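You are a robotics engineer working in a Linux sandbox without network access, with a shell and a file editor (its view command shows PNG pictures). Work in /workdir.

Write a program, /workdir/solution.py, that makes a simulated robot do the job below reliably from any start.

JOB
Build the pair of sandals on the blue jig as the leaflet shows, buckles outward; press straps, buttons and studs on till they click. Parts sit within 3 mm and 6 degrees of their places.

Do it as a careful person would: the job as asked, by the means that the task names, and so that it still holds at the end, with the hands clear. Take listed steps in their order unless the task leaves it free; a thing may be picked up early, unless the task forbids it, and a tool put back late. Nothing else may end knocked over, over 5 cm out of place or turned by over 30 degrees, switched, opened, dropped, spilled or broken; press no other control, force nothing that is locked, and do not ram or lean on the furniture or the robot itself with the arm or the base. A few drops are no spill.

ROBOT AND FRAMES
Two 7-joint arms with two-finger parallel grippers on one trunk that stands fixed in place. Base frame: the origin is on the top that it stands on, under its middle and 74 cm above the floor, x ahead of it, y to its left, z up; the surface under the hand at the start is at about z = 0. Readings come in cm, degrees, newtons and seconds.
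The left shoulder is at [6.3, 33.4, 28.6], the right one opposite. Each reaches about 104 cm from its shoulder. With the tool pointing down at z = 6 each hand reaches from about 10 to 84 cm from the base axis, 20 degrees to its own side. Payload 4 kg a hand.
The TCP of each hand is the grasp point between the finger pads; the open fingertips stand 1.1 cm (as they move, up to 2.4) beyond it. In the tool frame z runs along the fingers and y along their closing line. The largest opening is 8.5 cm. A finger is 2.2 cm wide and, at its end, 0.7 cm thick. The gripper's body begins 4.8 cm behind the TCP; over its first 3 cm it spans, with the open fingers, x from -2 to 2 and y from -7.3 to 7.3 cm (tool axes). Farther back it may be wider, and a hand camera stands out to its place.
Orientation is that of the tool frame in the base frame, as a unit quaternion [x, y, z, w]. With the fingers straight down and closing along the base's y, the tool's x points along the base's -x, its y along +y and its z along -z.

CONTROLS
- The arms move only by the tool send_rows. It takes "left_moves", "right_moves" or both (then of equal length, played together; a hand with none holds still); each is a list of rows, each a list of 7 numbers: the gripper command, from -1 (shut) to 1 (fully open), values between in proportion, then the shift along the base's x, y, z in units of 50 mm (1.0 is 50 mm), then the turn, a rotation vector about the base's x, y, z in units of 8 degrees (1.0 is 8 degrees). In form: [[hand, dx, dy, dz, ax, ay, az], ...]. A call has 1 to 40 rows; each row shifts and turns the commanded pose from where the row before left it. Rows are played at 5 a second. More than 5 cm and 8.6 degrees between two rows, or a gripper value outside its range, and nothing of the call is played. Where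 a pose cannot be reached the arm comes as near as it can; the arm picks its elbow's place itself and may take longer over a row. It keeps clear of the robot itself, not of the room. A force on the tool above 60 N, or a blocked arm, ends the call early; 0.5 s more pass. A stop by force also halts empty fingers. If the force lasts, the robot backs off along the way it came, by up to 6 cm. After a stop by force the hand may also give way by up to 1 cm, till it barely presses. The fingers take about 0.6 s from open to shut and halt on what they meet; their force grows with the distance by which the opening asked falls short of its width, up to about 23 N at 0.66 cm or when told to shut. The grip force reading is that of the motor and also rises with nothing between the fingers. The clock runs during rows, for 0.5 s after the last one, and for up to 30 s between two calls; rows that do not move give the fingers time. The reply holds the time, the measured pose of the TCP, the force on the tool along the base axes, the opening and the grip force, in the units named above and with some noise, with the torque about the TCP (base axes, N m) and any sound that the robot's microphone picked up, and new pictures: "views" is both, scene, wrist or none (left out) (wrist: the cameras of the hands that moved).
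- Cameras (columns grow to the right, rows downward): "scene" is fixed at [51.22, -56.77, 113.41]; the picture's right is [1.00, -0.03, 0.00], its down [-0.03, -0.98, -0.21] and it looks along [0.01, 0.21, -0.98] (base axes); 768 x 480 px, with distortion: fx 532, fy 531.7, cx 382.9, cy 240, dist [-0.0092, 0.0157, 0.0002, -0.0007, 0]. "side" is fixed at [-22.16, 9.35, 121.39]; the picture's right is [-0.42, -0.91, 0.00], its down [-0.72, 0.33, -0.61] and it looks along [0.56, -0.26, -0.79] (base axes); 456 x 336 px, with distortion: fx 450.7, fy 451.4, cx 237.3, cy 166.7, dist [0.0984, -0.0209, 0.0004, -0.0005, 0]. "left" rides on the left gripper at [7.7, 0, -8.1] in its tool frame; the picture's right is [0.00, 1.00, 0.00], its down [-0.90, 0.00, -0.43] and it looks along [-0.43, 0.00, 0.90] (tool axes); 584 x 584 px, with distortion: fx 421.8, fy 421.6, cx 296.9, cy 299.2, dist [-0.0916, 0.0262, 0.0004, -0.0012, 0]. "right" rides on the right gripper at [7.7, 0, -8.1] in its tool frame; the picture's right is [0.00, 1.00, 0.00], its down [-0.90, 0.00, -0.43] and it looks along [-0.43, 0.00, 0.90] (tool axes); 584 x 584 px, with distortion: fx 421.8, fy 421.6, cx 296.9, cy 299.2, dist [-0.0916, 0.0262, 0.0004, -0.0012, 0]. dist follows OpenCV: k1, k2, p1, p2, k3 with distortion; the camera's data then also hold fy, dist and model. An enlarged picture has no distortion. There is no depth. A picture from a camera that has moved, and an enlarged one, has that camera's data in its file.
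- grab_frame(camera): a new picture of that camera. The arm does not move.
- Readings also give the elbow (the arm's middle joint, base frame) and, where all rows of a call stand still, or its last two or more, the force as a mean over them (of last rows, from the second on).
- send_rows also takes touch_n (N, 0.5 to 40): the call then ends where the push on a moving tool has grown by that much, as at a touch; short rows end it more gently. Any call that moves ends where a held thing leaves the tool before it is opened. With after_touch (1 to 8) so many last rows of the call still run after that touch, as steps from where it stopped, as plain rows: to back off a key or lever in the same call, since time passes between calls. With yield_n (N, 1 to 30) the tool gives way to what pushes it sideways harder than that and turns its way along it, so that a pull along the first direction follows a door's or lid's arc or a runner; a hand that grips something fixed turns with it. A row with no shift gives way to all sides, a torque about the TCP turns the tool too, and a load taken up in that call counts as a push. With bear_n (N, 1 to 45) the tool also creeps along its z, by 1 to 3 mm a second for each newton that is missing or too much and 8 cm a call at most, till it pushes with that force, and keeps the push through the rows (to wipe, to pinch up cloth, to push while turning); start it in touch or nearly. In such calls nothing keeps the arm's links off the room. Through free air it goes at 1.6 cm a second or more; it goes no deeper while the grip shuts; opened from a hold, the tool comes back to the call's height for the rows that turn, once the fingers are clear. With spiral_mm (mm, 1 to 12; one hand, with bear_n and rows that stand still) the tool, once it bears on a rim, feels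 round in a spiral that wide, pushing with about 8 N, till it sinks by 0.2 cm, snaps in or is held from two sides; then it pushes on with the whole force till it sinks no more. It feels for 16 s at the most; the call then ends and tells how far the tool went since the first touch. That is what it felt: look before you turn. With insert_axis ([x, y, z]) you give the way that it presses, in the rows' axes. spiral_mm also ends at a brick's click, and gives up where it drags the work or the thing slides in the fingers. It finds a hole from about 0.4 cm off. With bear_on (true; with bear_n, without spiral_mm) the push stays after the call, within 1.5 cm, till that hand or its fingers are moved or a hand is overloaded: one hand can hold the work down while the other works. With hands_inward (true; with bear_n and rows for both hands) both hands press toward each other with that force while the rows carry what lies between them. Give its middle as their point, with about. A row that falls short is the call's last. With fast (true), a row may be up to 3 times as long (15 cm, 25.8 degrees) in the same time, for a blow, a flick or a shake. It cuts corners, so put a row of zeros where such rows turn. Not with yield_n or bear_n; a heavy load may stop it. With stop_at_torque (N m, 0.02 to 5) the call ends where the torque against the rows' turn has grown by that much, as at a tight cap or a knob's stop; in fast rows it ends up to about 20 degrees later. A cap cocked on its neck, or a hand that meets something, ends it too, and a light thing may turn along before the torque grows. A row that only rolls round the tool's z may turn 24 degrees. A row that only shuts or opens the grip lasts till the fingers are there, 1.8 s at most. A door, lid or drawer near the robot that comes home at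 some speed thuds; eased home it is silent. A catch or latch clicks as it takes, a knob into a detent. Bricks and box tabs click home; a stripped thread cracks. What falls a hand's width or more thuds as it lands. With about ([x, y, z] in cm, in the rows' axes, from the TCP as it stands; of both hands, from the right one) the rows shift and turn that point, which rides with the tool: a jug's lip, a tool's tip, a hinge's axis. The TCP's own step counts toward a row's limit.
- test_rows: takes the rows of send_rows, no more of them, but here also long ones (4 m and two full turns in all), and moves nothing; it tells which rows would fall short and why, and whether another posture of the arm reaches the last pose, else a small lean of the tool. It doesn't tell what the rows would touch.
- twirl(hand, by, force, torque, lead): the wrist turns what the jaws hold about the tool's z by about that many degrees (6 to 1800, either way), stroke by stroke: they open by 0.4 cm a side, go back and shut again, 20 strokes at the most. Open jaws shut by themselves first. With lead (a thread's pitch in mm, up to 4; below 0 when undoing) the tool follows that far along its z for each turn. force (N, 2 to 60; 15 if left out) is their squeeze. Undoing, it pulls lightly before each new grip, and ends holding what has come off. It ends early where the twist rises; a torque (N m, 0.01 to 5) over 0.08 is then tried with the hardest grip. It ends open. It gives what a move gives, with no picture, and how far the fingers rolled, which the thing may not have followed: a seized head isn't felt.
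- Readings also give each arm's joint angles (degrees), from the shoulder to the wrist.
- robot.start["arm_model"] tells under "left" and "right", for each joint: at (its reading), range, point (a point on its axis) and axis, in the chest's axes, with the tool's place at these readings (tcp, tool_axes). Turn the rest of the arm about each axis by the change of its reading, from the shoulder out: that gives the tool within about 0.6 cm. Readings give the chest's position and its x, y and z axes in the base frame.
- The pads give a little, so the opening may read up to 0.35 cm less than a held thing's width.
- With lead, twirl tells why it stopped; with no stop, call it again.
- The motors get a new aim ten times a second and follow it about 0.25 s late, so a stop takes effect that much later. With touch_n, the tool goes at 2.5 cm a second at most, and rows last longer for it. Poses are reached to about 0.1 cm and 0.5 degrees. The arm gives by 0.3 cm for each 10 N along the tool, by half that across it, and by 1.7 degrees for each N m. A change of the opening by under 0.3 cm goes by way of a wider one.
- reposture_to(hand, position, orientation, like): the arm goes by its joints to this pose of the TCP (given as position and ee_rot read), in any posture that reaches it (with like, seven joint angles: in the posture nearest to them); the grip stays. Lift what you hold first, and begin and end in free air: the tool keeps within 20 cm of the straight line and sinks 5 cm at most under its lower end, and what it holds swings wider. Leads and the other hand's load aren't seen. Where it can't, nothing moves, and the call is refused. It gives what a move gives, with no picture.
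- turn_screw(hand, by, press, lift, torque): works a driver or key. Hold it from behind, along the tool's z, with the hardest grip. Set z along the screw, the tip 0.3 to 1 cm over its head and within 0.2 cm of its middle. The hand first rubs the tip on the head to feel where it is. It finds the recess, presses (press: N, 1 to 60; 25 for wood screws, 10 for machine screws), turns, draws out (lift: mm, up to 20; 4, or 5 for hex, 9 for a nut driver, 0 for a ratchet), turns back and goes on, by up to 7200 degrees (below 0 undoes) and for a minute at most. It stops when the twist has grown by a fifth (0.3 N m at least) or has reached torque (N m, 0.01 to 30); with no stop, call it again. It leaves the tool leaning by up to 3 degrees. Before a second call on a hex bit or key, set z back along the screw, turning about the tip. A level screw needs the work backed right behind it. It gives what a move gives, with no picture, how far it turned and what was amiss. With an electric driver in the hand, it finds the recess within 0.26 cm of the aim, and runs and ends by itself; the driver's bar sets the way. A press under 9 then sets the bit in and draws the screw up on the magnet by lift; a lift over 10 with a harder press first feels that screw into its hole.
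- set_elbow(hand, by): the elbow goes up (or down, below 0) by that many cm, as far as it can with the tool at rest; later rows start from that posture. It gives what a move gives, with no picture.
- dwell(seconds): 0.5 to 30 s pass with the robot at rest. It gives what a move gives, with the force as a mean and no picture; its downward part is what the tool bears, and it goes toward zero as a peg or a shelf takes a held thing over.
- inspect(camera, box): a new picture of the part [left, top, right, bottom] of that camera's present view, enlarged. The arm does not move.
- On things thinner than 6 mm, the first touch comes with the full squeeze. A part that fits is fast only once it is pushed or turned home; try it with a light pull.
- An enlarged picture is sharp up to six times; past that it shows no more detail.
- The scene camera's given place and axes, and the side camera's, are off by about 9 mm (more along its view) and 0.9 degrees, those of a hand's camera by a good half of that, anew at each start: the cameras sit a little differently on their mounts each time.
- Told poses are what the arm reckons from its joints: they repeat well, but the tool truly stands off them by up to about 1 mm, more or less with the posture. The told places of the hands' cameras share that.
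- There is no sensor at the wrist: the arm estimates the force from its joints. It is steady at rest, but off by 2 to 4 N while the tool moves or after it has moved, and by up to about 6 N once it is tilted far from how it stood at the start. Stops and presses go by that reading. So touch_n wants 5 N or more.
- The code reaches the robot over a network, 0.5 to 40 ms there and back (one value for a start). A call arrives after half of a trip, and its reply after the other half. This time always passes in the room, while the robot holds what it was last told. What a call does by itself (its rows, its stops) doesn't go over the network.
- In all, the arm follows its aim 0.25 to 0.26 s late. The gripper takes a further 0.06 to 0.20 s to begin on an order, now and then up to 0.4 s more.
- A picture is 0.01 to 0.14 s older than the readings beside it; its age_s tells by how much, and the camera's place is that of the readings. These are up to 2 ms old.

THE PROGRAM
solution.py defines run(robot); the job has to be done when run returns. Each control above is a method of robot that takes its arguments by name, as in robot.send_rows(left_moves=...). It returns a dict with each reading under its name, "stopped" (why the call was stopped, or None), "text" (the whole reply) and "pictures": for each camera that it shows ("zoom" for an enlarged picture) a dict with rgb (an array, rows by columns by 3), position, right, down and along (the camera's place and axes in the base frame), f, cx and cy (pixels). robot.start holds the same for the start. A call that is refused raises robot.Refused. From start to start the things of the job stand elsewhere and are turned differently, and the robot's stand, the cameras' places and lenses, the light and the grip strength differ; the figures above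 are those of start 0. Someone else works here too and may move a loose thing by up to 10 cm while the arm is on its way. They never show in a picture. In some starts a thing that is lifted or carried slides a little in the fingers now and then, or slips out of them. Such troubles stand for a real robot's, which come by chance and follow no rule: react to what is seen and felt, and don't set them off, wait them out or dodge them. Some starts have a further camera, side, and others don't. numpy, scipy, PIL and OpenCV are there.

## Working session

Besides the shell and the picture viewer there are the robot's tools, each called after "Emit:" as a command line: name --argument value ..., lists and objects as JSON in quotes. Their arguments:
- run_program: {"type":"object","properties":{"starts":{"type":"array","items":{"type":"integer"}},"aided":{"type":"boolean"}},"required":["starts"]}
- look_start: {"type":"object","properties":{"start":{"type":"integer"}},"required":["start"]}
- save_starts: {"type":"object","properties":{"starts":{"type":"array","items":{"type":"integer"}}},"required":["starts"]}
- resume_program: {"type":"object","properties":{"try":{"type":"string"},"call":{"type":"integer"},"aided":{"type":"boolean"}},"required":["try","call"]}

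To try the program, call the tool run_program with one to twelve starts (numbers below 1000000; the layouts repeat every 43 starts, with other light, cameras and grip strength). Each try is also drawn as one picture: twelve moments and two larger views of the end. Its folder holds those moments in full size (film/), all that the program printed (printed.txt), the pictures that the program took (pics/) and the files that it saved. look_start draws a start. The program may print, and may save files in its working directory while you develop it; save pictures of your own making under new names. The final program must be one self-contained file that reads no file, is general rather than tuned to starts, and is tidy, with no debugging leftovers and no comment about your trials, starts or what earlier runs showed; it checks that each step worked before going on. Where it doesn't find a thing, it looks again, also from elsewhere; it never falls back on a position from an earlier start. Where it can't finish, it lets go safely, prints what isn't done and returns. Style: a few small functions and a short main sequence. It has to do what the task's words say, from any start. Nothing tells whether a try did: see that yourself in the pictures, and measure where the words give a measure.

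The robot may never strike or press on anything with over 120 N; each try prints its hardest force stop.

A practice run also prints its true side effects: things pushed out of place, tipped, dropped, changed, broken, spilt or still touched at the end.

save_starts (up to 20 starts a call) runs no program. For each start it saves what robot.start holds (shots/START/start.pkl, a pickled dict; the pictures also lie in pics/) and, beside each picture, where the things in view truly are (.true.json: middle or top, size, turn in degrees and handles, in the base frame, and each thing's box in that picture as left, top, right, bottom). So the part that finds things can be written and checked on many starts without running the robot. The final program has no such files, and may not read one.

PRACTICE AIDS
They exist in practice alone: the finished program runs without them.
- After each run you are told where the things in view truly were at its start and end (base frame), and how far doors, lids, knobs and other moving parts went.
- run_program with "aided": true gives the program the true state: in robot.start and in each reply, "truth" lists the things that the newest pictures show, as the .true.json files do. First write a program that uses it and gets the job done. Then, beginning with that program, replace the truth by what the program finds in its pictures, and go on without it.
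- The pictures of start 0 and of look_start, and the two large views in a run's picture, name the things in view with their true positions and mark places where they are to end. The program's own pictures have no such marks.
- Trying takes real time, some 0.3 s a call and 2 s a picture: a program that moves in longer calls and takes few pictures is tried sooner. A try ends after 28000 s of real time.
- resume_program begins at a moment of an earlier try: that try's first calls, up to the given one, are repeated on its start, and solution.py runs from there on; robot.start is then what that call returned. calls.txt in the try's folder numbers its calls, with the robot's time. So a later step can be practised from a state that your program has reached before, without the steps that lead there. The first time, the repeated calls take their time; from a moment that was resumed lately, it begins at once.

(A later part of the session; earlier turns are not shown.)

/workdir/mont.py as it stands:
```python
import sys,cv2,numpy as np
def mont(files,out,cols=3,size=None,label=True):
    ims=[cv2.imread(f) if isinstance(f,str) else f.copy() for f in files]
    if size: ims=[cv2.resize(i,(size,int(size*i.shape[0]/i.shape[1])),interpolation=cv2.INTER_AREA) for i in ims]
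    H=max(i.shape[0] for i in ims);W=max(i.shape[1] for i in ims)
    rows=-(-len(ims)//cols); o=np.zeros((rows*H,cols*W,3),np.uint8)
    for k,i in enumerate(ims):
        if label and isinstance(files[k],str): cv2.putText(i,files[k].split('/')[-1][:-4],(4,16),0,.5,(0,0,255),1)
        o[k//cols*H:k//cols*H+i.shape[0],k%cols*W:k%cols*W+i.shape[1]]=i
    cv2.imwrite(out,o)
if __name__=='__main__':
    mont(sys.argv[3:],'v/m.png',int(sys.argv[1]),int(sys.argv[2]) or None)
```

Emit:
run_program --starts '[20]' --aided true

```text
start 20: the program ran to its end; ended at 5 s after 14 calls; force stops 0; side effects: none; picture: runs/005_start20/film.png
truly, at the start (base frame, cm): left sandal sole middle [18.5, 13.7, 1.2], turned -61.0 degrees; left footbed middle [21.3, 26.7, 2.0], turned -95.0 degrees; heel cushion middle [54.7, -5.4, 0.6], turned 5.0 degrees; large flower middle [38.2, 28.7, 2.0], turned -122.0 degrees; small flower middle [41.4, 33.7, 2.0], turned -122.0 degrees; right sandal sole middle [11.6, -6.5, 1.2], turned -171.0 degrees; right footbed middle [29.8, -33.9, 2.0], turned -83.0 degrees; heel cushion middle [29.8, -43.1, 0.6], turned -171.0 degrees; large flower middle [43.8, -35.2, 2.0], turned -63.0 degrees; small flower middle [46.5, -40.5, 2.0], turned -63.0 degrees; left toe strap middle [44.7, 19.7, 3.1], turned 150.0 degrees; left middle strap middle [57.0, 39.8, 3.4], turned 49.0 degrees; left heel strap middle [17.9, 35.8, 2.6], turned -147.0 degrees; flower button middle [51.7, 27.3, 0.6], turned -139.0 degrees; strap stud middle [48.2, -1.9, 0.6], turned 154.0 degrees; right toe strap middle [48.3, -20.7, 3.1], turned -91.0 degrees
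truly, at the end (base frame, cm): left sandal sole middle [18.5, 13.7, 1.2], turned -61.0 degrees; left footbed middle [21.3, 26.7, 2.0], turned -95.0 degrees; heel cushion middle [54.7, -5.4, 0.6], turned 5.0 degrees; large flower middle [38.2, 28.7, 2.0], turned -122.0 degrees; small flower middle [41.4, 33.7, 2.0], turned -122.0 degrees; right sandal sole middle [11.6, -6.5, 1.2], turned -171.0 degrees; right footbed middle [29.8, -33.9, 2.0], turned -83.0 degrees; heel cushion middle [29.8, -43.1, 0.6], turned -171.0 degrees; large flower middle [43.8, -35.2, 2.0], turned -63.0 degrees; small flower middle [46.5, -40.5, 2.0], turned -63.0 degrees; left toe strap middle [44.7, 19.7, 3.1], turned 150.0 degrees; left middle strap middle [57.0, 39.8, 3.4], turned 49.0 degrees; left heel strap middle [17.9, 35.8, 2.6], turned -147.0 degrees; flower button middle [51.7, 27.3, 0.6], turned -139.0 degrees; strap stud middle [48.2, -1.9, 0.6], turned 154.0 degrees; right toe strap middle [48.3, -20.7, 3.1], turned -91.0 degrees
```

```bash
cd /workdir; python3 -c "
from mont import *
import glob
f=sorted(glob.glob('runs/005_start20/pics/*zoom.png'))
ims=[cv2.imread(x)[::-1,::-1] for x in f]
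mont([ims[i] for i in (0,1,2,3,4,5,7,9,10)],'v/m.png',3)"
```

```text
(no output)
```

View /workdir/v/m.png

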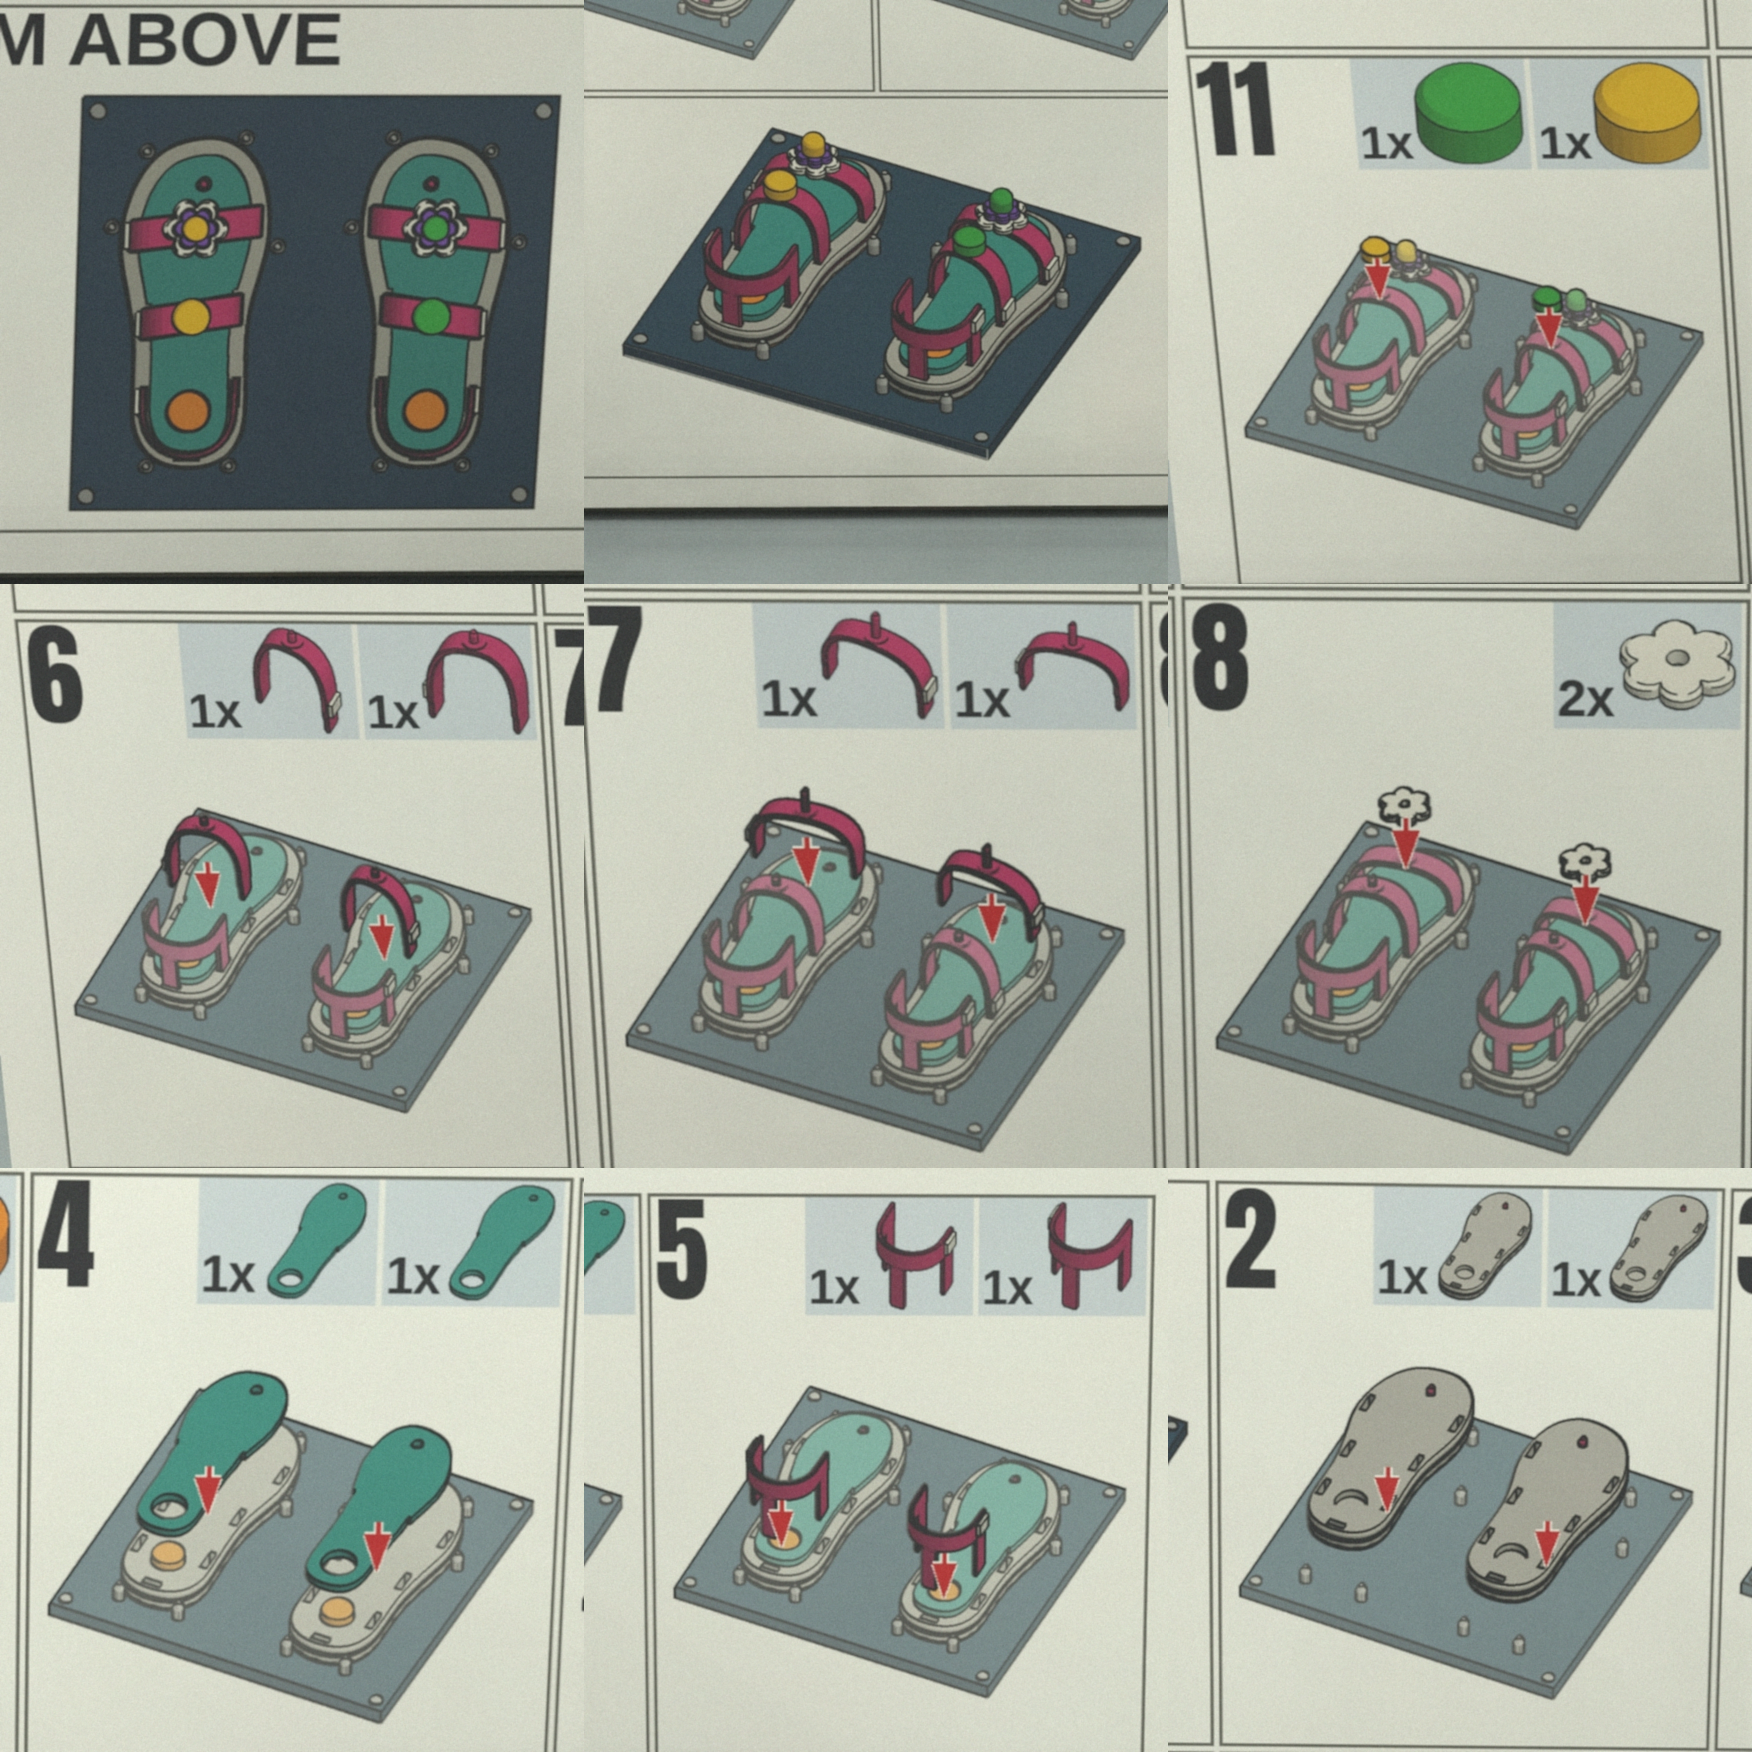

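```bash
cd /workdir; cat > lib0.py <<'E'
import numpy as np, cv2, time, pickle
from scipy.spatial.transform import Rotation as Rot
DOWN=Rot.from_quat([0,1,0,0])
SH={'left':np.array([6.3,33.4,28.6]),'right':np.array([6.3,-33.4,28.6])}
def down(yaw=0,pitch=0):
    return Rot.from_euler('z',yaw,degrees=True)*Rot.from_euler('y',-pitch,degrees=True)*DOWN
def split(R):
    z=-R.apply([0,0,1]); ax=np.cross([0,0,1],z); n=np.linalg.norm(ax)
    tilt=ax/max(n,1e-9)*np.arctan2(n,z[2])
    return tilt,(Rot.from_rotvec(-tilt)*R*DOWN.inv()).as_rotvec(degrees=True)[2]
class Bot:
    def __init__(s,robot):
        s.r=robot; s.last=robot.start; s.grip={'left':1,'right':1}; s.data=[]
        s.cmd={h:s.pose(h) for h in SH}
    def pose(s,h): return np.array(s.last[h+'_position'],float),Rot.from_quat(s.last[h+'_ee_rot'])
    def rows(s,h,poses):
        p0,R0=s.pose(h); rows=[]
        for p,R in poses:
            rows.append([float(x) for x in [s.grip[h],*((p-p0)/5),*((R*R0.inv()).as_rotvec(degrees=True)/8)]]); p0,R0=p,R
        return rows
    def move(s,h,p=None,R=None,grip=None,step=4.5,**kw):
        p0,R0=s.pose(h)
        p=p0 if p is None else np.array(p,float); R=R0 if R is None else R
        if grip is not None: s.grip[h]=grip
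        t0,y0=split(R0); t1,y1=split(R)
        az=lambda q,R: np.degrees(np.arctan2(*(q-R.apply([0,0,31])-SH[h])[1::-1]))
        j7=s.last[h+'_joint angles'][6]; rel=180-j7 if h=='left' else 180+j7
        y0=y0+360*np.round((az(p0,R0)+rel-y0)/360)
        y1n=y0+(y1-y0+180)%360-180
        y1=y1n if -5<y1n-az(p,R)<365 or abs(y1n-y0)<5 else az(p,R)+(y1-az(p,R))%360
        n=int(max(1,np.ceil(np.linalg.norm(p-p0)/step),np.ceil(np.hypot(y1-y0,np.degrees(np.linalg.norm(t1-t0)))/7)))
        poses=[(p0+(p-p0)*u,Rot.from_rotvec(t0+(t1-t0)*u)*down(y0+(y1-y0)*u)) for u in np.arange(1,n+1)/n]
        while poses:
            s.last=s.r.send_rows(**{h+'_moves':s.rows(h,poses[:40])},**(kw if len(poses)<=40 else {})); poses=poses[40:]
        e=np.linalg.norm(s.pose(h)[0]-p); a=np.degrees((s.pose(h)[1]*R.inv()).magnitude())
        print('move',h,np.round(p,2),'n',n,'err %.2f %.1f'%(e,a),s.last['stopped'],s.last[h+'_joint angles'],'t',s.last['time'],round(time.time()-T0,1))
        return s.last
    def zoom(s,h,P,size,tag):
        p,R=s.pose(h); c=dict(s.r.start['pictures'][h]) if h in s.r.start['pictures'] else dict(f=421.8,cx=296.9,cy=299.2,dist=[-.0916,.0262,0,0,0])
        c.update(position=p+R.apply([7.7,0,-8.1]),right=R.apply([0,1,0]),down=R.apply([-.9026,0,-.4304]),along=R.apply([-.4304,0,.9026]))
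        u=proj(c,P); w=size/2*c['f']/((P-c['position'])@c['along'])
        box=np.clip([u[0]-w,u[1]-w,u[0]+w,u[1]+w],0,584).astype(int).tolist()
        pic=s.r.inspect(camera=h,box=box)['pictures']['zoom']; s.keep(h,pic,tag)
    def frame(s,h,tag):
        s.keep(h,s.r.grab_frame(camera=h)['pictures'][h],tag)
    def keep(s,h,pic,tag):
        s.data.append(dict(pic=pic,hand=h,tag=tag,p=s.pose(h)[0],q=s.pose(h)[1].as_quat(),gap=s.last[h+'_finger_gap'],j=s.last[h+'_joint angles']))
    def look(s,h,P,dist,yaw,pitch):
        R=down(yaw,pitch); d=R.apply([-np.sin(.2),0,np.cos(.2)])
        s.move(h,np.array(P)-d*dist-R.apply([7.7,0,-8.1]),R)
    def save(s): pickle.dump(s.data,open('data.pkl','wb'))
T0=time.time()
def proj(c,P):
    d=np.array(P,float)-c['position']; x=d@c['right']/(d@c['along']); y=d@c['down']/(d@c['along'])
    k=c.get('dist',[0]*5); r2=x*x+y*y; g=1+k[0]*r2+k[1]*r2*r2
    return np.array([c['cx']+c['f']*(x*g+2*k[2]*x*y+k[3]*(r2+2*x*x)), c['cy']+c.get('fy',c['f'])*(y*g+k[2]*(r2+2*y*y)+2*k[3]*x*y)]).T
E
cat lib0.py > solution.py; cat >> solution.py <<'E'
def run(robot):
    b=Bot(robot)
    try:
        h='right'
        b.keep(h,robot.start['pictures'][h],'start')
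        J=np.array([32,-3,1.])
        for yaw,pitch,dist in ((0,-10,30),(-60,10,30),(-120,-10,34),(-180,15,30),(-240,-10,30),(-180,-25,30)):
            b.look(h,J,dist,yaw,pitch); b.frame(h,'jig')
            for dx in (-6,6):
                for dy in (-6.5,6.5):
                    b.zoom(h,J+[dx,dy,0],14,'jigz')
        for tag,P,size,views in (('rtoe',[48.3,-20.7,3.1],9,((-181,-11),(-181,25),(-91,35),(-45,35),(-1,45),(89,35))),
                         ('rbed',[29.8,-33.9,2],19,((97,-11),(187,-11),(277,20))),
                         ('lflower',[43.8,-35.2,2],5,((277,-11),(330,45))),('sflower',[46.5,-40.5,2],5,((330,45),(277,-11)))):
            P=np.array(P)
            for yaw,pitch in views:
                b.look(h,P,24,yaw,pitch); b.zoom(h,P,size,tag)
        b.move(h,[40,-30,25],down(-90)); b.frame(h,'over')
        r=robot.grab_frame(camera='scene')
    finally: b.save()
E
```

```text
(no output)
```

Emit:
run_program --starts '[20]' --aided true

```text
start 20: the program ran to its end; ended at 49 s after 65 calls; force stops 0; side effects: none; picture: runs/006_start20/film.png
truly, at the start (base frame, cm): left sandal sole middle [18.5, 13.7, 1.2], turned -61.0 degrees; left footbed middle [21.3, 26.7, 2.0], turned -95.0 degrees; heel cushion middle [54.7, -5.4, 0.6], turned 5.0 degrees; large flower middle [38.2, 28.7, 2.0], turned -122.0 degrees; small flower middle [41.4, 33.7, 2.0], turned -122.0 degrees; right sandal sole middle [11.6, -6.5, 1.2], turned -171.0 degrees; right footbed middle [29.8, -33.9, 2.0], turned -83.0 degrees; heel cushion middle [29.8, -43.1, 0.6], turned -171.0 degrees; large flower middle [43.8, -35.2, 2.0], turned -63.0 degrees; small flower middle [46.5, -40.5, 2.0], turned -63.0 degrees; left toe strap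 middle [44.7, 19.7, 3.1], turned 150.0 degrees; left middle strap middle [57.0, 39.8, 3.4], turned 49.0 degrees; left heel strap middle [17.9, 35.8, 2.6], turned -147.0 degrees; flower button middle [51.7, 27.3, 0.6], turned -139.0 degrees; strap stud middle [48.2, -1.9, 0.6], turned 154.0 degrees; right toe strap middle [48.3, -20.7, 3.1], turned -91.0 degrees
truly, at the end (base frame, cm): left sandal sole middle [18.5, 13.7, 1.2], turned -61.0 degrees; left footbed middle [21.3, 26.7, 2.0], turned -95.0 degrees; heel cushion middle [54.7, -5.4, 0.6], turned 5.0 degrees; large flower middle [38.2, 28.7, 2.0], turned -122.0 degrees; small flower middle [41.4, 33.7, 2.0], turned -122.0 degrees; right sandal sole middle [11.6, -6.5, 1.2], turned -171.0 degrees; right footbed middle [29.8, -33.9, 2.0], turned -83.0 degrees; heel cushion middle [29.8, -43.1, 0.6], turned -171.0 degrees; large flower middle [43.8, -35.2, 2.0], turned -63.0 degrees; small flower middle [46.5, -40.5, 2.0], turned -63.0 degrees; left toe strap middle [44.7, 19.7, 3.1], turned 150.0 degrees; left middle strap middle [57.0, 39.8, 3.4], turned 49.0 degrees; left heel strap middle [17.9, 35.8, 2.6], turned -147.0 degrees; flower button middle [51.7, 27.3, 0.6], turned -139.0 degrees; strap stud middle [48.2, -1.9, 0.6], turned 154.0 degrees; right toe strap middle [48.3, -20.7, 3.1], turned -91.0 degrees
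t 17.5 43.0
move right [ 52.16 -20.77  18.32] n 6 err 0.14 0.2 None [10.3, 47.1, -2.5, 63.2, -3.6, 94.0, -12.8] t 19.3 46.2
move right [ 48.41 -14.26  17.41] n 15 err 0.06 0.4 None [32.9, 45.3, -14.1, 76.2, 33.4, 88.4, 34.1] t 22.9 50.2
move right [ 43.74 -16.14  17.41] n 8 err 0.07 0.2 None [32.8, 27.7, -22.5, 112.9, 53.4, 61.5, 46.4] t 25.1 53.8
move right [ 39.47 -20.55  16.08] n 8 err 1.08 8.5 None [9.4, 22.4, -48.8, 144.7, 96.5, 51.7, 31.4] t 27.4 57.1
move right [ 48.19 -27.14  17.41] n 39 err 6.02 150.5 stopped in row 20 (right hand): the arm was blocked (upper arm on something outside); the commanded pose is now the measured one [-43.0, 21.0, -62.6, 131.9, 46.1, 17.0, -4.4] t 31.8 61.9
move right [ 29.09 -28.12  16.58] n 20 err 0.10 0.3 None [-7.4, 7.8, -35.9, 131.9, 20.3, 47.8, -126.1] t 36.4 67.2
move right [ 24.02 -34.61  16.58] n 14 err 5.18 53.9 stopped in row 7 (right hand): the arm was blocked (upper arm on something outside); the commanded pose is now the measured one [-66.2, 16.2, -96.8, 138.9, 35.3, 47.5, -102.9] t 39.5 71.3
move right [ 29.49 -31.4   17.49] n 21 err 2.06 134.9 stopped in row 3 (right hand): the arm was blocked (upper arm on something outside); the commanded pose is now the measured one [-62.4, 16.7, -95.6, 138.5, 37.9, 50.2, -96.8] t 40.6 73.8
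move right [ 44.51 -40.98  16.58] n 20 err 19.22 132.2 stopped in row 2 (right hand): the arm was blocked (upper arm on something outside); the commanded pose is now the measured one [-62.5, 16.7, -96.2, 138.2, 38.8, 51.1, -95.4] t 41.5 75.5
move right [ 36.15 -30.78  14.98] n 27 err 7.58 162.7 stopped in row 5 (right hand): the arm was blocked (upper arm on something outside); the commanded pose is now the measured one [-58.4, 15.0, -94.6, 139.4, 43.8, 50.1, -82.1] t 43.8 79.4
move right [ 38.85 -36.08  14.98] n 24 err 8.08 120.9 stopped in row 8 (right hand): the arm was blocked (upper arm on something outside); the commanded pose is now the measured one [-48.3, 16.9, -89.5, 143.1, 59.3, 51.2, -57.2] t 46.7 83.7
move right [ 47.21 -46.28  16.58] n 11 err 19.77 71.3 stopped in row 2 (right hand): the arm was blocked (upper arm on something outside); the commanded pose is now the measured one [-51.7, 18.7, -91.8, 142.4, 60.1, 52.2, -52.5] t 47.6 86.3
move right [ 40. -30.  25.] n 10 err 11.02 62.1 stopped in row 2 (right hand): the arm was blocked (upper arm on something outside); the commanded pose is now the measured one [-53.0, 15.7, -90.6, 142.3, 59.0, 49.2, -48.7] t 49.3 88.9
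```

```bash
cd /workdir; ls runs/006_start20; cut -c1-200 runs/006_start20/printed.txt | head -12
```

```text
calls.txt
data.pkl
film
film.png
pics
printed.txt
solution.py
move right [37.41 -3.   21.68] n 4 err 0.06 0.3 None [15.1, 32.4, -38.6, 88.2, 12.6, 72.3, 125.1] t 1.5 1.6
move right [31.01 -1.28 22.28] n 9 err 0.15 0.3 None [42.3, 22.9, -21.8, 96.8, 17.7, 68.4, 49.5] t 4.1 8.1
move right [29.34 -7.6  25.67] n 9 err 0.13 0.3 None [32.3, 2.1, -13.1, 115.3, -2.5, 52.7, 16.0] t 6.7 14.5
move right [35.83 -3.   22.03] n 10 err 0.05 0.1 None [36.6, 28.4, -2.6, 87.4, -8.4, 76.1, -36.1] t 9.5 21.9
move right [29.29  1.69 21.68] n 10 err 0.04 0.2 None [72.6, 23.6, 15.0, 95.4, 2.9, 66.4, -120.0] t 12.3 29.3
move right [21.42 -3.   19.57] n 10 err 0.07 0.1 None [88.6, 10.7, 3.9, 124.5, 33.6, 47.5, -108.4] t 15.1 36.6
move right [ 42.48 -20.6   17.68] n 7 err 0.13 0.2 None [21.3, 13.8, -0.8, 118.9, 7.6, 37.4, -28.7] t 17.5 43.0
move right [ 52.16 -20.77  18.32] n 6 err 0.14 0.2 None [10.3, 47.1, -2.5, 63.2, -3.6, 94.0, -12.8] t 19.3 46.2
move right [ 48.41 -14.26  17.41] n 15 err 0.06 0.4 None [32.9, 45.3, -14.1, 76.2, 33.4, 88.4, 34.1] t 22.9 50.2
move right [ 43.74 -16.14  17.41] n 8 err 0.07 0.2 None [32.8, 27.7, -22.5, 112.9, 53.4, 61.5, 46.4] t 25.1 53.8
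move right [ 39.47 -20.55  16.08] n 8 err 1.08 8.5 None [9.4, 22.4, -48.8, 144.7, 96.5, 51.7, 31.4] t 27.4 57.1
move right [ 48.19 -27.14  17.41] n 39 err 6.02 150.5 stopped in row 20 (right hand): the arm was blocked (upper arm on something outside); the commanded pose is now the measured one [-43.0, 21.0, -62
```

View /workdir/runs/006_start20/film.png

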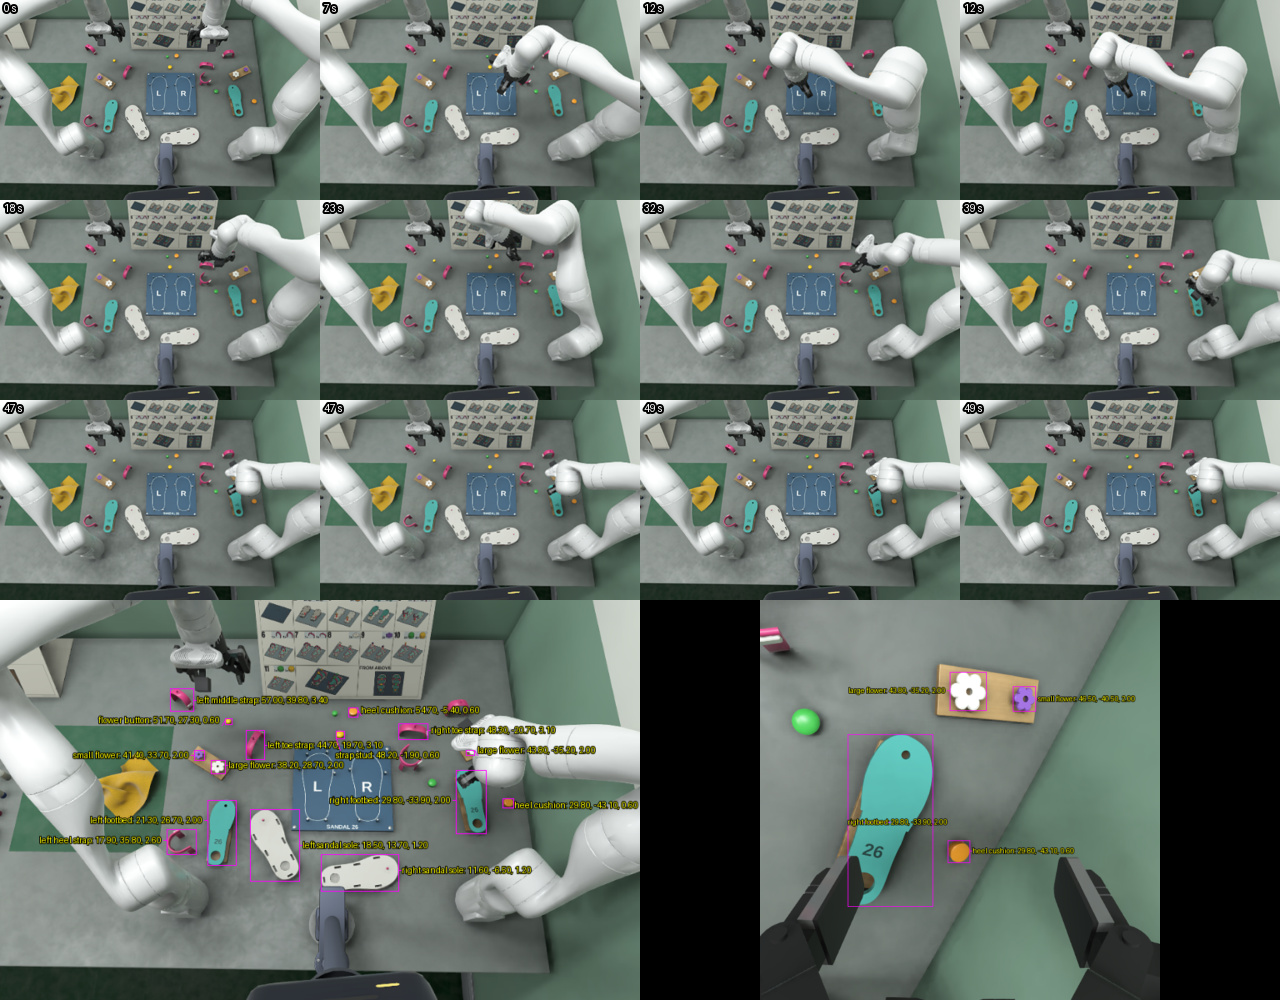

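```bash
cd /workdir; python3 -c "
from mont import *
import pickle
D=pickle.load(open('runs/006_start20/data.pkl','rb'))
print([(i,d['tag']) for i,d in enumerate(D)])
mont([D[i]['pic']['rgb'][...,::-1] for i in (1,2,16,31,32,33,34,35,37)],'v/m.png',3)"
```

```text
[(0, 'start'), (1, 'jig'), (2, 'jigz'), (3, 'jigz'), (4, 'jigz'), (5, 'jigz'), (6, 'jig'), (7, 'jigz'), (8, 'jigz'), (9, 'jigz'), (10, 'jigz'), (11, 'jig'), (12, 'jigz'), (13, 'jigz'), (14, 'jigz'), (15, 'jigz'), (16, 'jig'), (17, 'jigz'), (18, 'jigz'), (19, 'jigz'), (20, 'jigz'), (21, 'jig'), (22, 'jigz'), (23, 'jigz'), (24, 'jigz'), (25, 'jigz'), (26, 'jig'), (27, 'jigz'), (28, 'jigz'), (29, 'jigz'), (30, 'jigz'), (31, 'rtoe'), (32, 'rtoe'), (33, 'rtoe'), (34, 'rtoe'), (35, 'rtoe'), (36, 'rtoe'), (37, 'rbed'), (38, 'rbed'), (39, 'rbed'), (40, 'lflower'), (41, 'lflower'), (42, 'sflower'), (43, 'sflower'), (44, 'over')]
```

View /workdir/v/m.png

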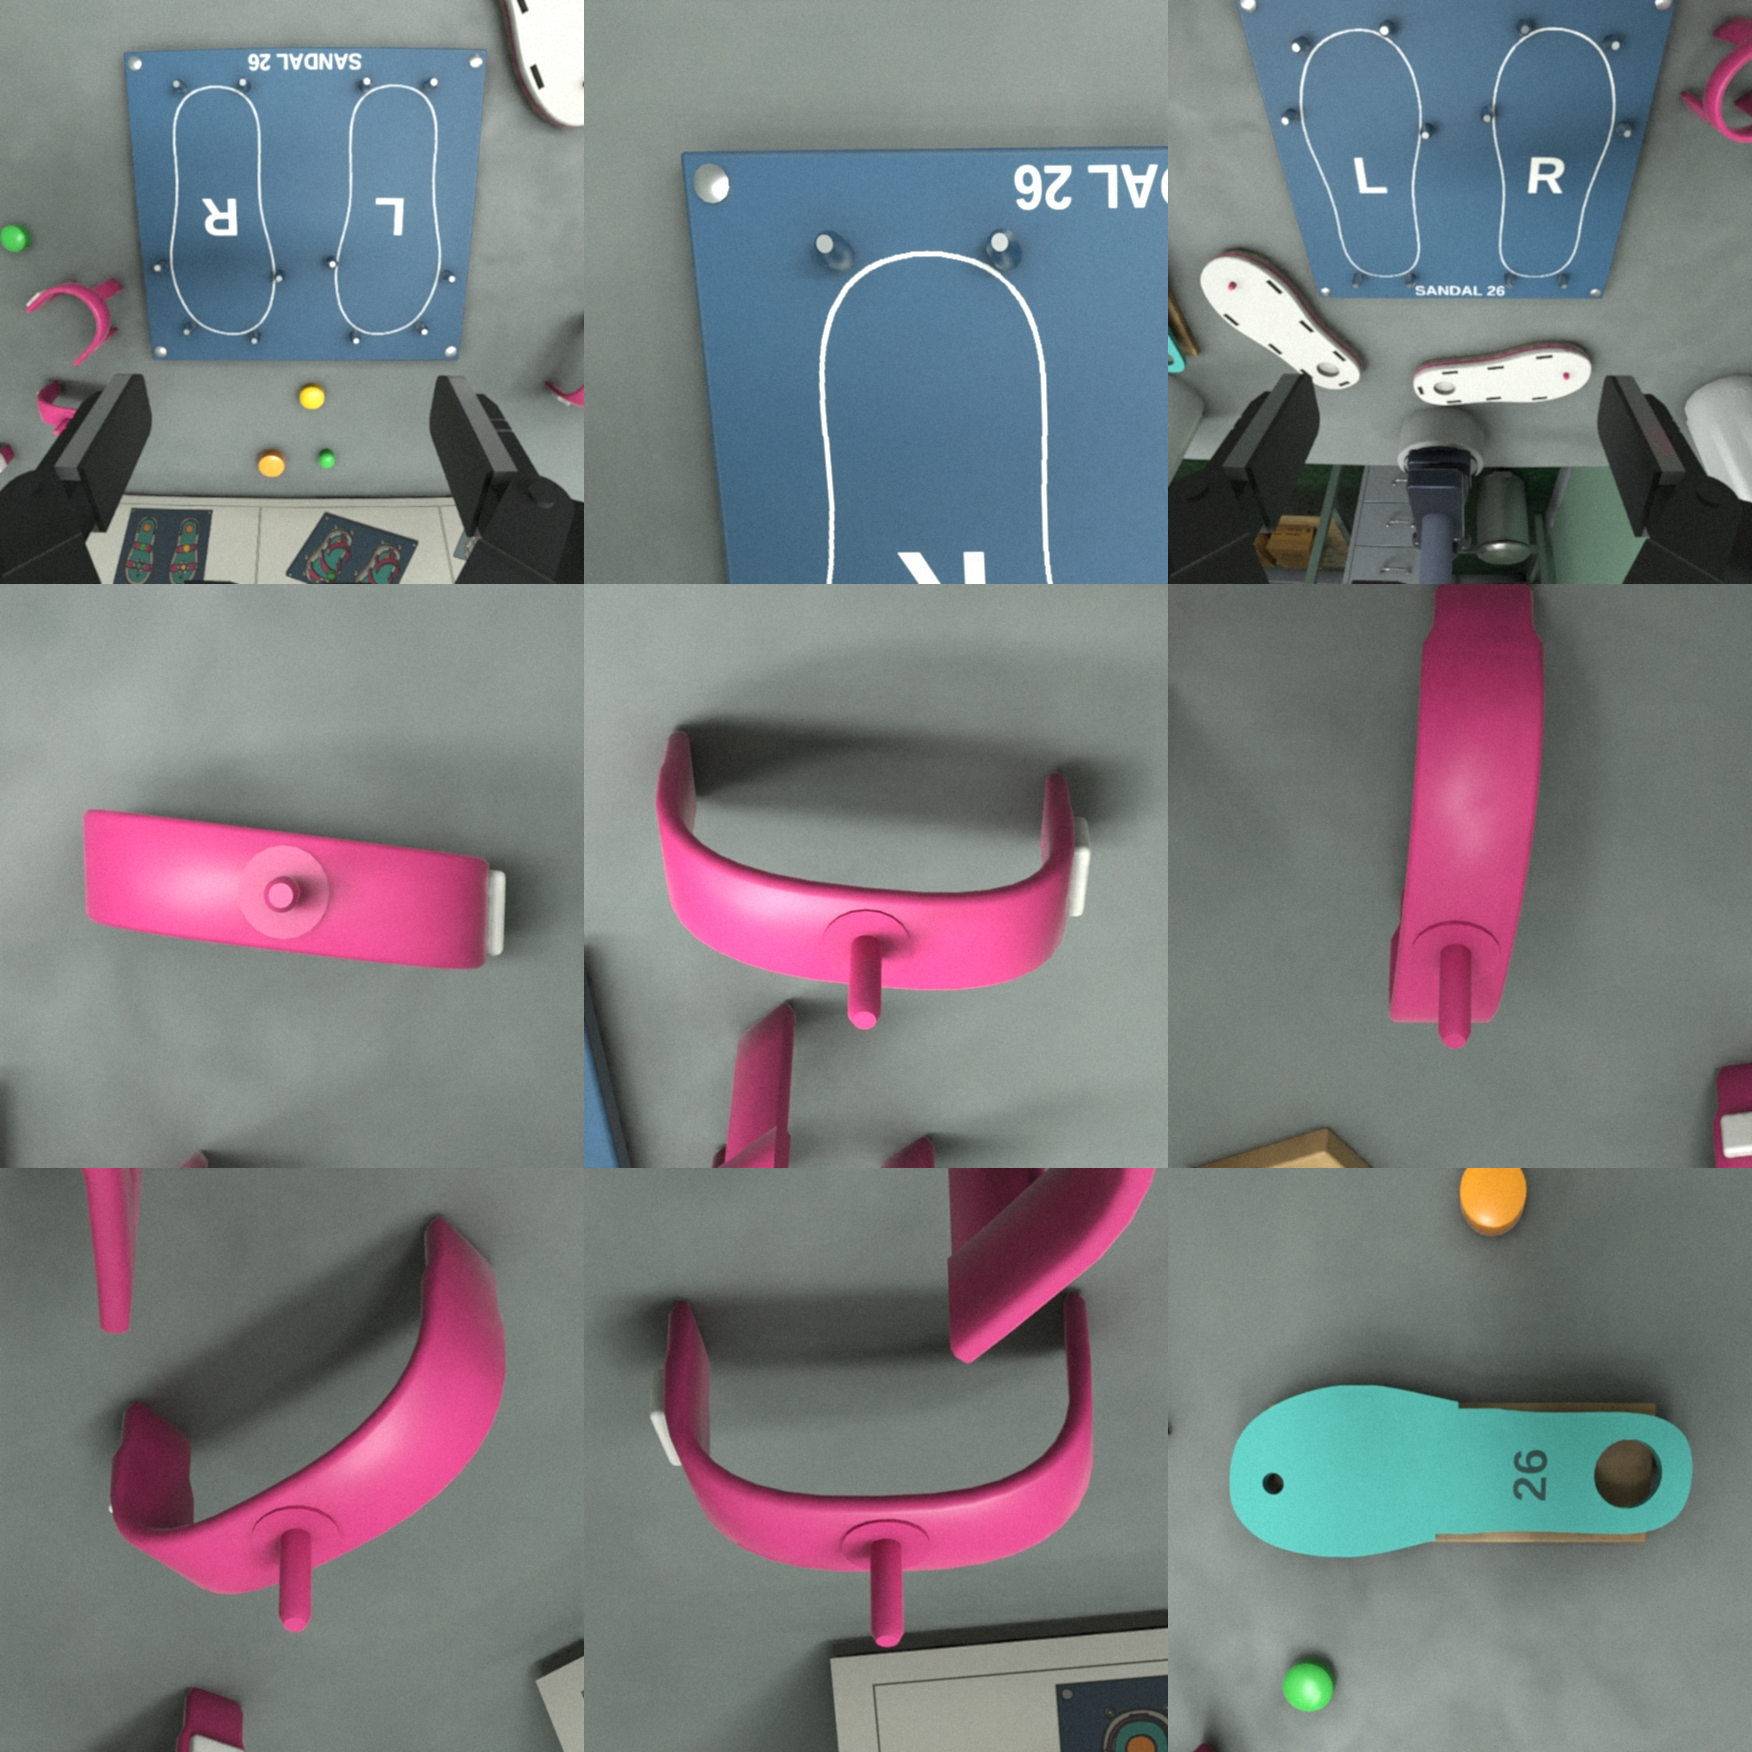

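```bash
cd /workdir; cat > reach.py <<'E'
import json,pickle,glob,numpy as np
from scipy.spatial.transform import Rotation as Rot
def truth(s):
    th={}
    for f in sorted(glob.glob(f'shots/{s}/pics/*.true.json'))[::-1]:
        for t in json.load(open(f))['things']: th.setdefault((t['name'],tuple(t['centre'])),t)
    return list(th.values())
def fk(m,q):
    R=np.eye(3);t=np.zeros(3);pts=[];axes=[]
    for a,p,ax,x in zip(m['at'],m['point'],m['axis'],q):
        p=R@np.array(p)+t; ax=R@np.array(ax); ax/=np.linalg.norm(ax);pts.append(p);axes.append(ax)
        r=Rot.from_rotvec(ax*np.radians(x-a)).as_matrix(); R=r@R; t=r@(t-p)+p
    return R@np.array(m['tcp'])+t,R@np.array(m['tool_axes']).T,np.array(pts),np.array(axes)
if __name__=='__main__':
  for s in range(30):
    out=[]
    for t in truth(s):
        c=np.array(t['centre'][:2]); dl=np.linalg.norm(c-[6,33]); dr=np.linalg.norm(c-[6,-33])
        if not(26<dl<70 or 26<dr<70): out.append('%s %d/%d'%(t['name'],dl,dr))
        if np.linalg.norm(c)<18: out.append('POLE %s %s'%(t['name'],c))
        if min(dl,dr)<18: out.append('BASE %s %d/%d'%(t['name'],dl,dr))
    print(s,'; '.join(out))
  d=pickle.load(open('shots/0/start.pkl','rb'))
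  np.set_printoptions(precision=2,suppress=True)
  for h in('left','right'):
    p,R,pts,ax=fk(d['arm_model'][h],[0]*7);print(p,R.tolist(),np.c_[pts,ax],sep='\n')
E
python3 reach.py
```

```text
0 heel cushion 116/70; large flower 109/83; small flower 114/89
1 right footbed 110/73; large flower 110/83; small flower 115/89; left toe strap 70/15; BASE left toe strap 70/15; right toe strap 92/71
2 large flower 110/80; small flower 116/86; right toe strap 113/89
3 POLE left heel strap [13.6 -7.4]
4 POLE left footbed [17.6 -1.9]; BASE left toe strap 15/57; POLE strap stud [8.7 4.2]
5 small flower 98/74; BASE left toe strap 15/58; POLE left middle strap [12.7  2.9]; POLE flower button [ 8.6 13.6]
6 POLE heel cushion [ 9.1 -4.5]; BASE right sandal sole 53/13; BASE left heel strap 17/63
7 large flower 94/71; small flower 100/75; POLE left middle strap [10.5  3.5]; right toe strap 92/83
8 large flower 97/75; small flower 103/78; POLE left heel strap [15.   1.7]
9 BASE left sandal sole 52/13; POLE left middle strap [ 7.3 -5.2]; POLE left heel strap [10.7  4.1]
10 large flower 98/71; small flower 104/76; right toe strap 98/82
11 POLE right sandal sole [10.5 -9.4]; POLE left toe strap [ 1.6 12.6]; left middle strap 24/76
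12 BASE left sandal sole 69/17; heel cushion 100/83; large flower 96/70; small flower 102/74; POLE left heel strap [14.8  2.8]
13 small flower 99/73; POLE left middle strap [ 7.2 -6.1]
14 POLE heel cushion [17.2  2.3]; left heel strap 23/75; POLE flower button [ 4.2 15.7]; BASE flower button 17/48; right toe strap 74/9; BASE right toe strap 74/9
15 BASE left sandal sole 67/15; left middle strap 79/14; BASE left middle strap 79/14
16 POLE left sandal sole [ 13.7 -10.1]; right footbed 70/25; POLE left middle strap [ 6.9 13.4]; left heel strap 24/71; BASE right toe strap 68/9
17 small flower 94/70
18 left heel strap 14/76; BASE left heel strap 14/76
19 large flower 99/79; small flower 103/80; right toe strap 87/72
20 BASE left footbed 16/61; POLE right sandal sole [11.6 -6.5]; right footbed 71/23; heel cushion 79/25; BASE left heel strap 12/69
21 POLE left toe strap [12.1 -2.8]; POLE left heel strap [12.8 10. ]
22 right sandal sole 70/23; right footbed 77/20; BASE right middle strap 57/16
23 BASE left heel strap 53/13
24 large flower 98/72; small flower 104/76; POLE left heel strap [ 7.8 -7.9]; POLE strap stud [15.5  3.3]; right toe strap 110/86
25 right toe strap 88/24
26 BASE right footbed 68/16; left toe strap 12/71; BASE left toe strap 12/71; left middle strap 22/76; POLE left heel strap [9.4 9.5]; POLE flower button [14.1 -2.7]
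27 POLE left sandal sole [ 10.5 -14.4]; right sandal sole 75/19; POLE left heel strap [11.   6.1]
28 POLE left sandal sole [10.9 12.1]; POLE right sandal sole [  4.7 -17.2]; BASE right sandal sole 50/15; right footbed 75/23; BASE left heel strap 17/64; right toe strap 77/11; BASE right toe strap 77/11
29 POLE heel cushion [ 7.4 -0.4]; right sandal sole 86/25; POLE flower button [  3.1 -15.4]; BASE flower button 48/17
[  5.99  32.86 104.47]
[[-1.0000000120762678, 0.0001459635477930237, -6.739680898476343e-05], [-0.00014595823637770727, -1.000000011928276, 6.956654798610531e-05], [-6.740665563002691e-05, 6.955638592394505e-05, 1.000000005309083]]
[[  6.    33.   -12.83   0.     0.    -1.  ]
 [  6.    33.53   0.    -0.     1.     0.  ]
 [  6.    34.17  21.04  -0.     0.     1.  ]
 [  5.99  33.53  42.08  -0.     1.    -0.  ]
 [  5.99  32.9   62.93  -0.     0.     1.  ]
 [  5.99  32.89  73.52  -0.     1.    -0.  ]
 [  5.99  32.86  90.27  -0.     0.     1.  ]]
[  6.01 -32.87 104.46]
[[-1.0000000416303272, 8.204064299850635e-05, -1.9372799697190443e-06], [-8.207057234762832e-05, -1.000000000907639, -3.813222875728997e-05], [-1.9404094887190228e-06, -3.813206797748709e-05, 1.0000000492710885]]
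[[  6.   -33.   -12.83   0.     0.     1.  ]
 [  6.   -33.54   0.    -0.     1.     0.  ]
 [  5.99 -34.18  21.04   0.     0.    -1.  ]
 [  6.   -33.54  42.08  -0.     1.     0.  ]
 [  5.99 -32.9   62.92   0.     0.    -1.  ]
 [  6.   -32.88  73.51  -0.     1.     0.  ]
 [  6.   -32.87  90.25   0.     0.    -1.  ]]
```

```bash
cd /workdir; cat >> lib0.py <<'E'
def ik(h,p,R):
    w=np.array(p)-R.apply([0,0,30.95])-[6,33 if h=='left' else -33,28.57]
    d=np.linalg.norm(w); az=np.arctan2(w[1],w[0])
    j4=np.arccos(np.clip((d*d-42.08**2-31.43**2)/(2*42.08*31.43),-1,1))
    j2=np.arccos(w[2]/d)-np.arctan2(31.43*np.sin(j4),42.08+31.43*np.cos(j4))
    a,j6,b=(Rot.from_euler('ZY',[az,j2+j4]).inv()*R*Rot.from_euler('z',np.pi)).as_euler('ZYZ')
    s=1 if h=='left' else -1
    return np.degrees([-s*az,j2,0,j4,s*a,j6,s*b])
def rep(s,h,p,R):
    q=ik(h,p,R)
    if not 5<q[3]<143 or abs(q[5])>115: print('skip',np.round(q)); return False
    try: s.last=s.r.reposture_to(hand=h,position=[float(x) for x in p],orientation=R.as_quat().tolist(),like=q.tolist())
    except s.r.Refused as e:
        print('REFUSED',e,np.round(q)); return False
    e=np.linalg.norm(s.pose(h)[0]-p); a=np.degrees((s.pose(h)[1]*R.inv()).magnitude())
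    print('rep',h,np.round(q),'err %.2f %.1f'%(e,a),s.last['stopped'],np.round(s.last[h+'_joint angles']),'t',s.last['time'],round(time.time()-T0,1))
    return True
def look(s,h,P,dist,yaw,pitch):
    R=down(yaw,pitch); d=R.apply([-np.sin(.2),0,np.cos(.2)])
    return rep(s,h,np.array(P)-d*dist-R.apply([7.7,0,-8.1]),R)
Bot.rep=rep; Bot.look=look
E
cat lib0.py > solution.py; cat >> solution.py <<'E'
def run(robot):
    b=Bot(robot)
    def views(h,L):
        for tag,P,size,vs in L:
            P=np.array(P)
            for yaw,pitch in vs:
                if b.look(h,P,25,yaw,pitch):
                    if size>15:
                        b.zoom(h,P,size,tag)
                        a=np.radians(YAW[tag]); u=np.array([-np.sin(a),np.cos(a),0])
                        b.zoom(h,P+4.5*u,10.5,tag); b.zoom(h,P-4.5*u,10.5,tag)
                    else: b.zoom(h,P,size,tag)
    YAW=dict(lsole=93,rsole=-49,lbed=-54)
    try:
        r=robot.test_rows(right_moves=[[1,0,0,-4,0,0,0],[1,-6,4,0,0,0,0],[1,-1,6,0,0,0,0],[1,20,-6,0,0,0,0]]); print(r)
        r=robot.test_rows(right_moves=[[1,0,0,-4,0,0,0],[1,0,0,0,0,0,-15]]); print(r)
        r=robot.test_rows(right_moves=[[1,0,0,-4,0,0,0]]); print(r)
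        b.rep('left',[40,20,28],down(90))
        h='right'
        J=np.array([55,-27.5,1.])
        for yaw,pitch,dist in ((45,-10,32),(135,0,32),(225,-15,32),(315,5,32)):
            if b.look(h,J,dist,yaw,pitch): b.frame(h,'jig')
        views(h,(('rsole',[65.5,-42.3,1.8],20,((311,-11),)),
                 ('lsole',[41.5,-47.1,1.8],20,((273,-11),(183,-11),(183,45),(93,35))),
                 ('rtoe',[55.7,-58.7,3.1],9,((40,55),(130,-11),(130,40),(220,45),(265,55),(310,55))),
                 ('cush',[68.6,-64.7,.6],4,((-60,55),(-60,-11))),
                 ('lheel',[29.7,-31.1,2.6],8,((234,-11),(234,40),(189,50),(144,50),(100,30),(144,15)))))
        b.rep('right',[40,-55,28],down(90))
        h='left'
        for yaw,pitch,dist in ((45,0,30),(0,10,30),(-80,0,30),(-130,10,30)):
            if b.look(h,J+[-3,4,0],dist,yaw,pitch): b.frame(h,'jig')
        views(h,(('lmid',[38.5,-12.6,3.4],9,((214,55),(124,35),(124,-11),(80,45),(34,55),(-11,55),(-40,55))),
                 ('lbed',[23.8,-14.3,2],18,((36,-11),(126,-11),(126,40))),
                 ('lflower',[36.6,3.8,2],5,((100,-11),(190,60),(10,60))),('sflower',[35.5,9.7,2],4,((10,60),(100,-11),(190,60))),
                 ('button',[49.2,11.6,.6],3,((100,-11),(30,60)))))
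    finally: b.save()
E
```

```text
(no output)
```

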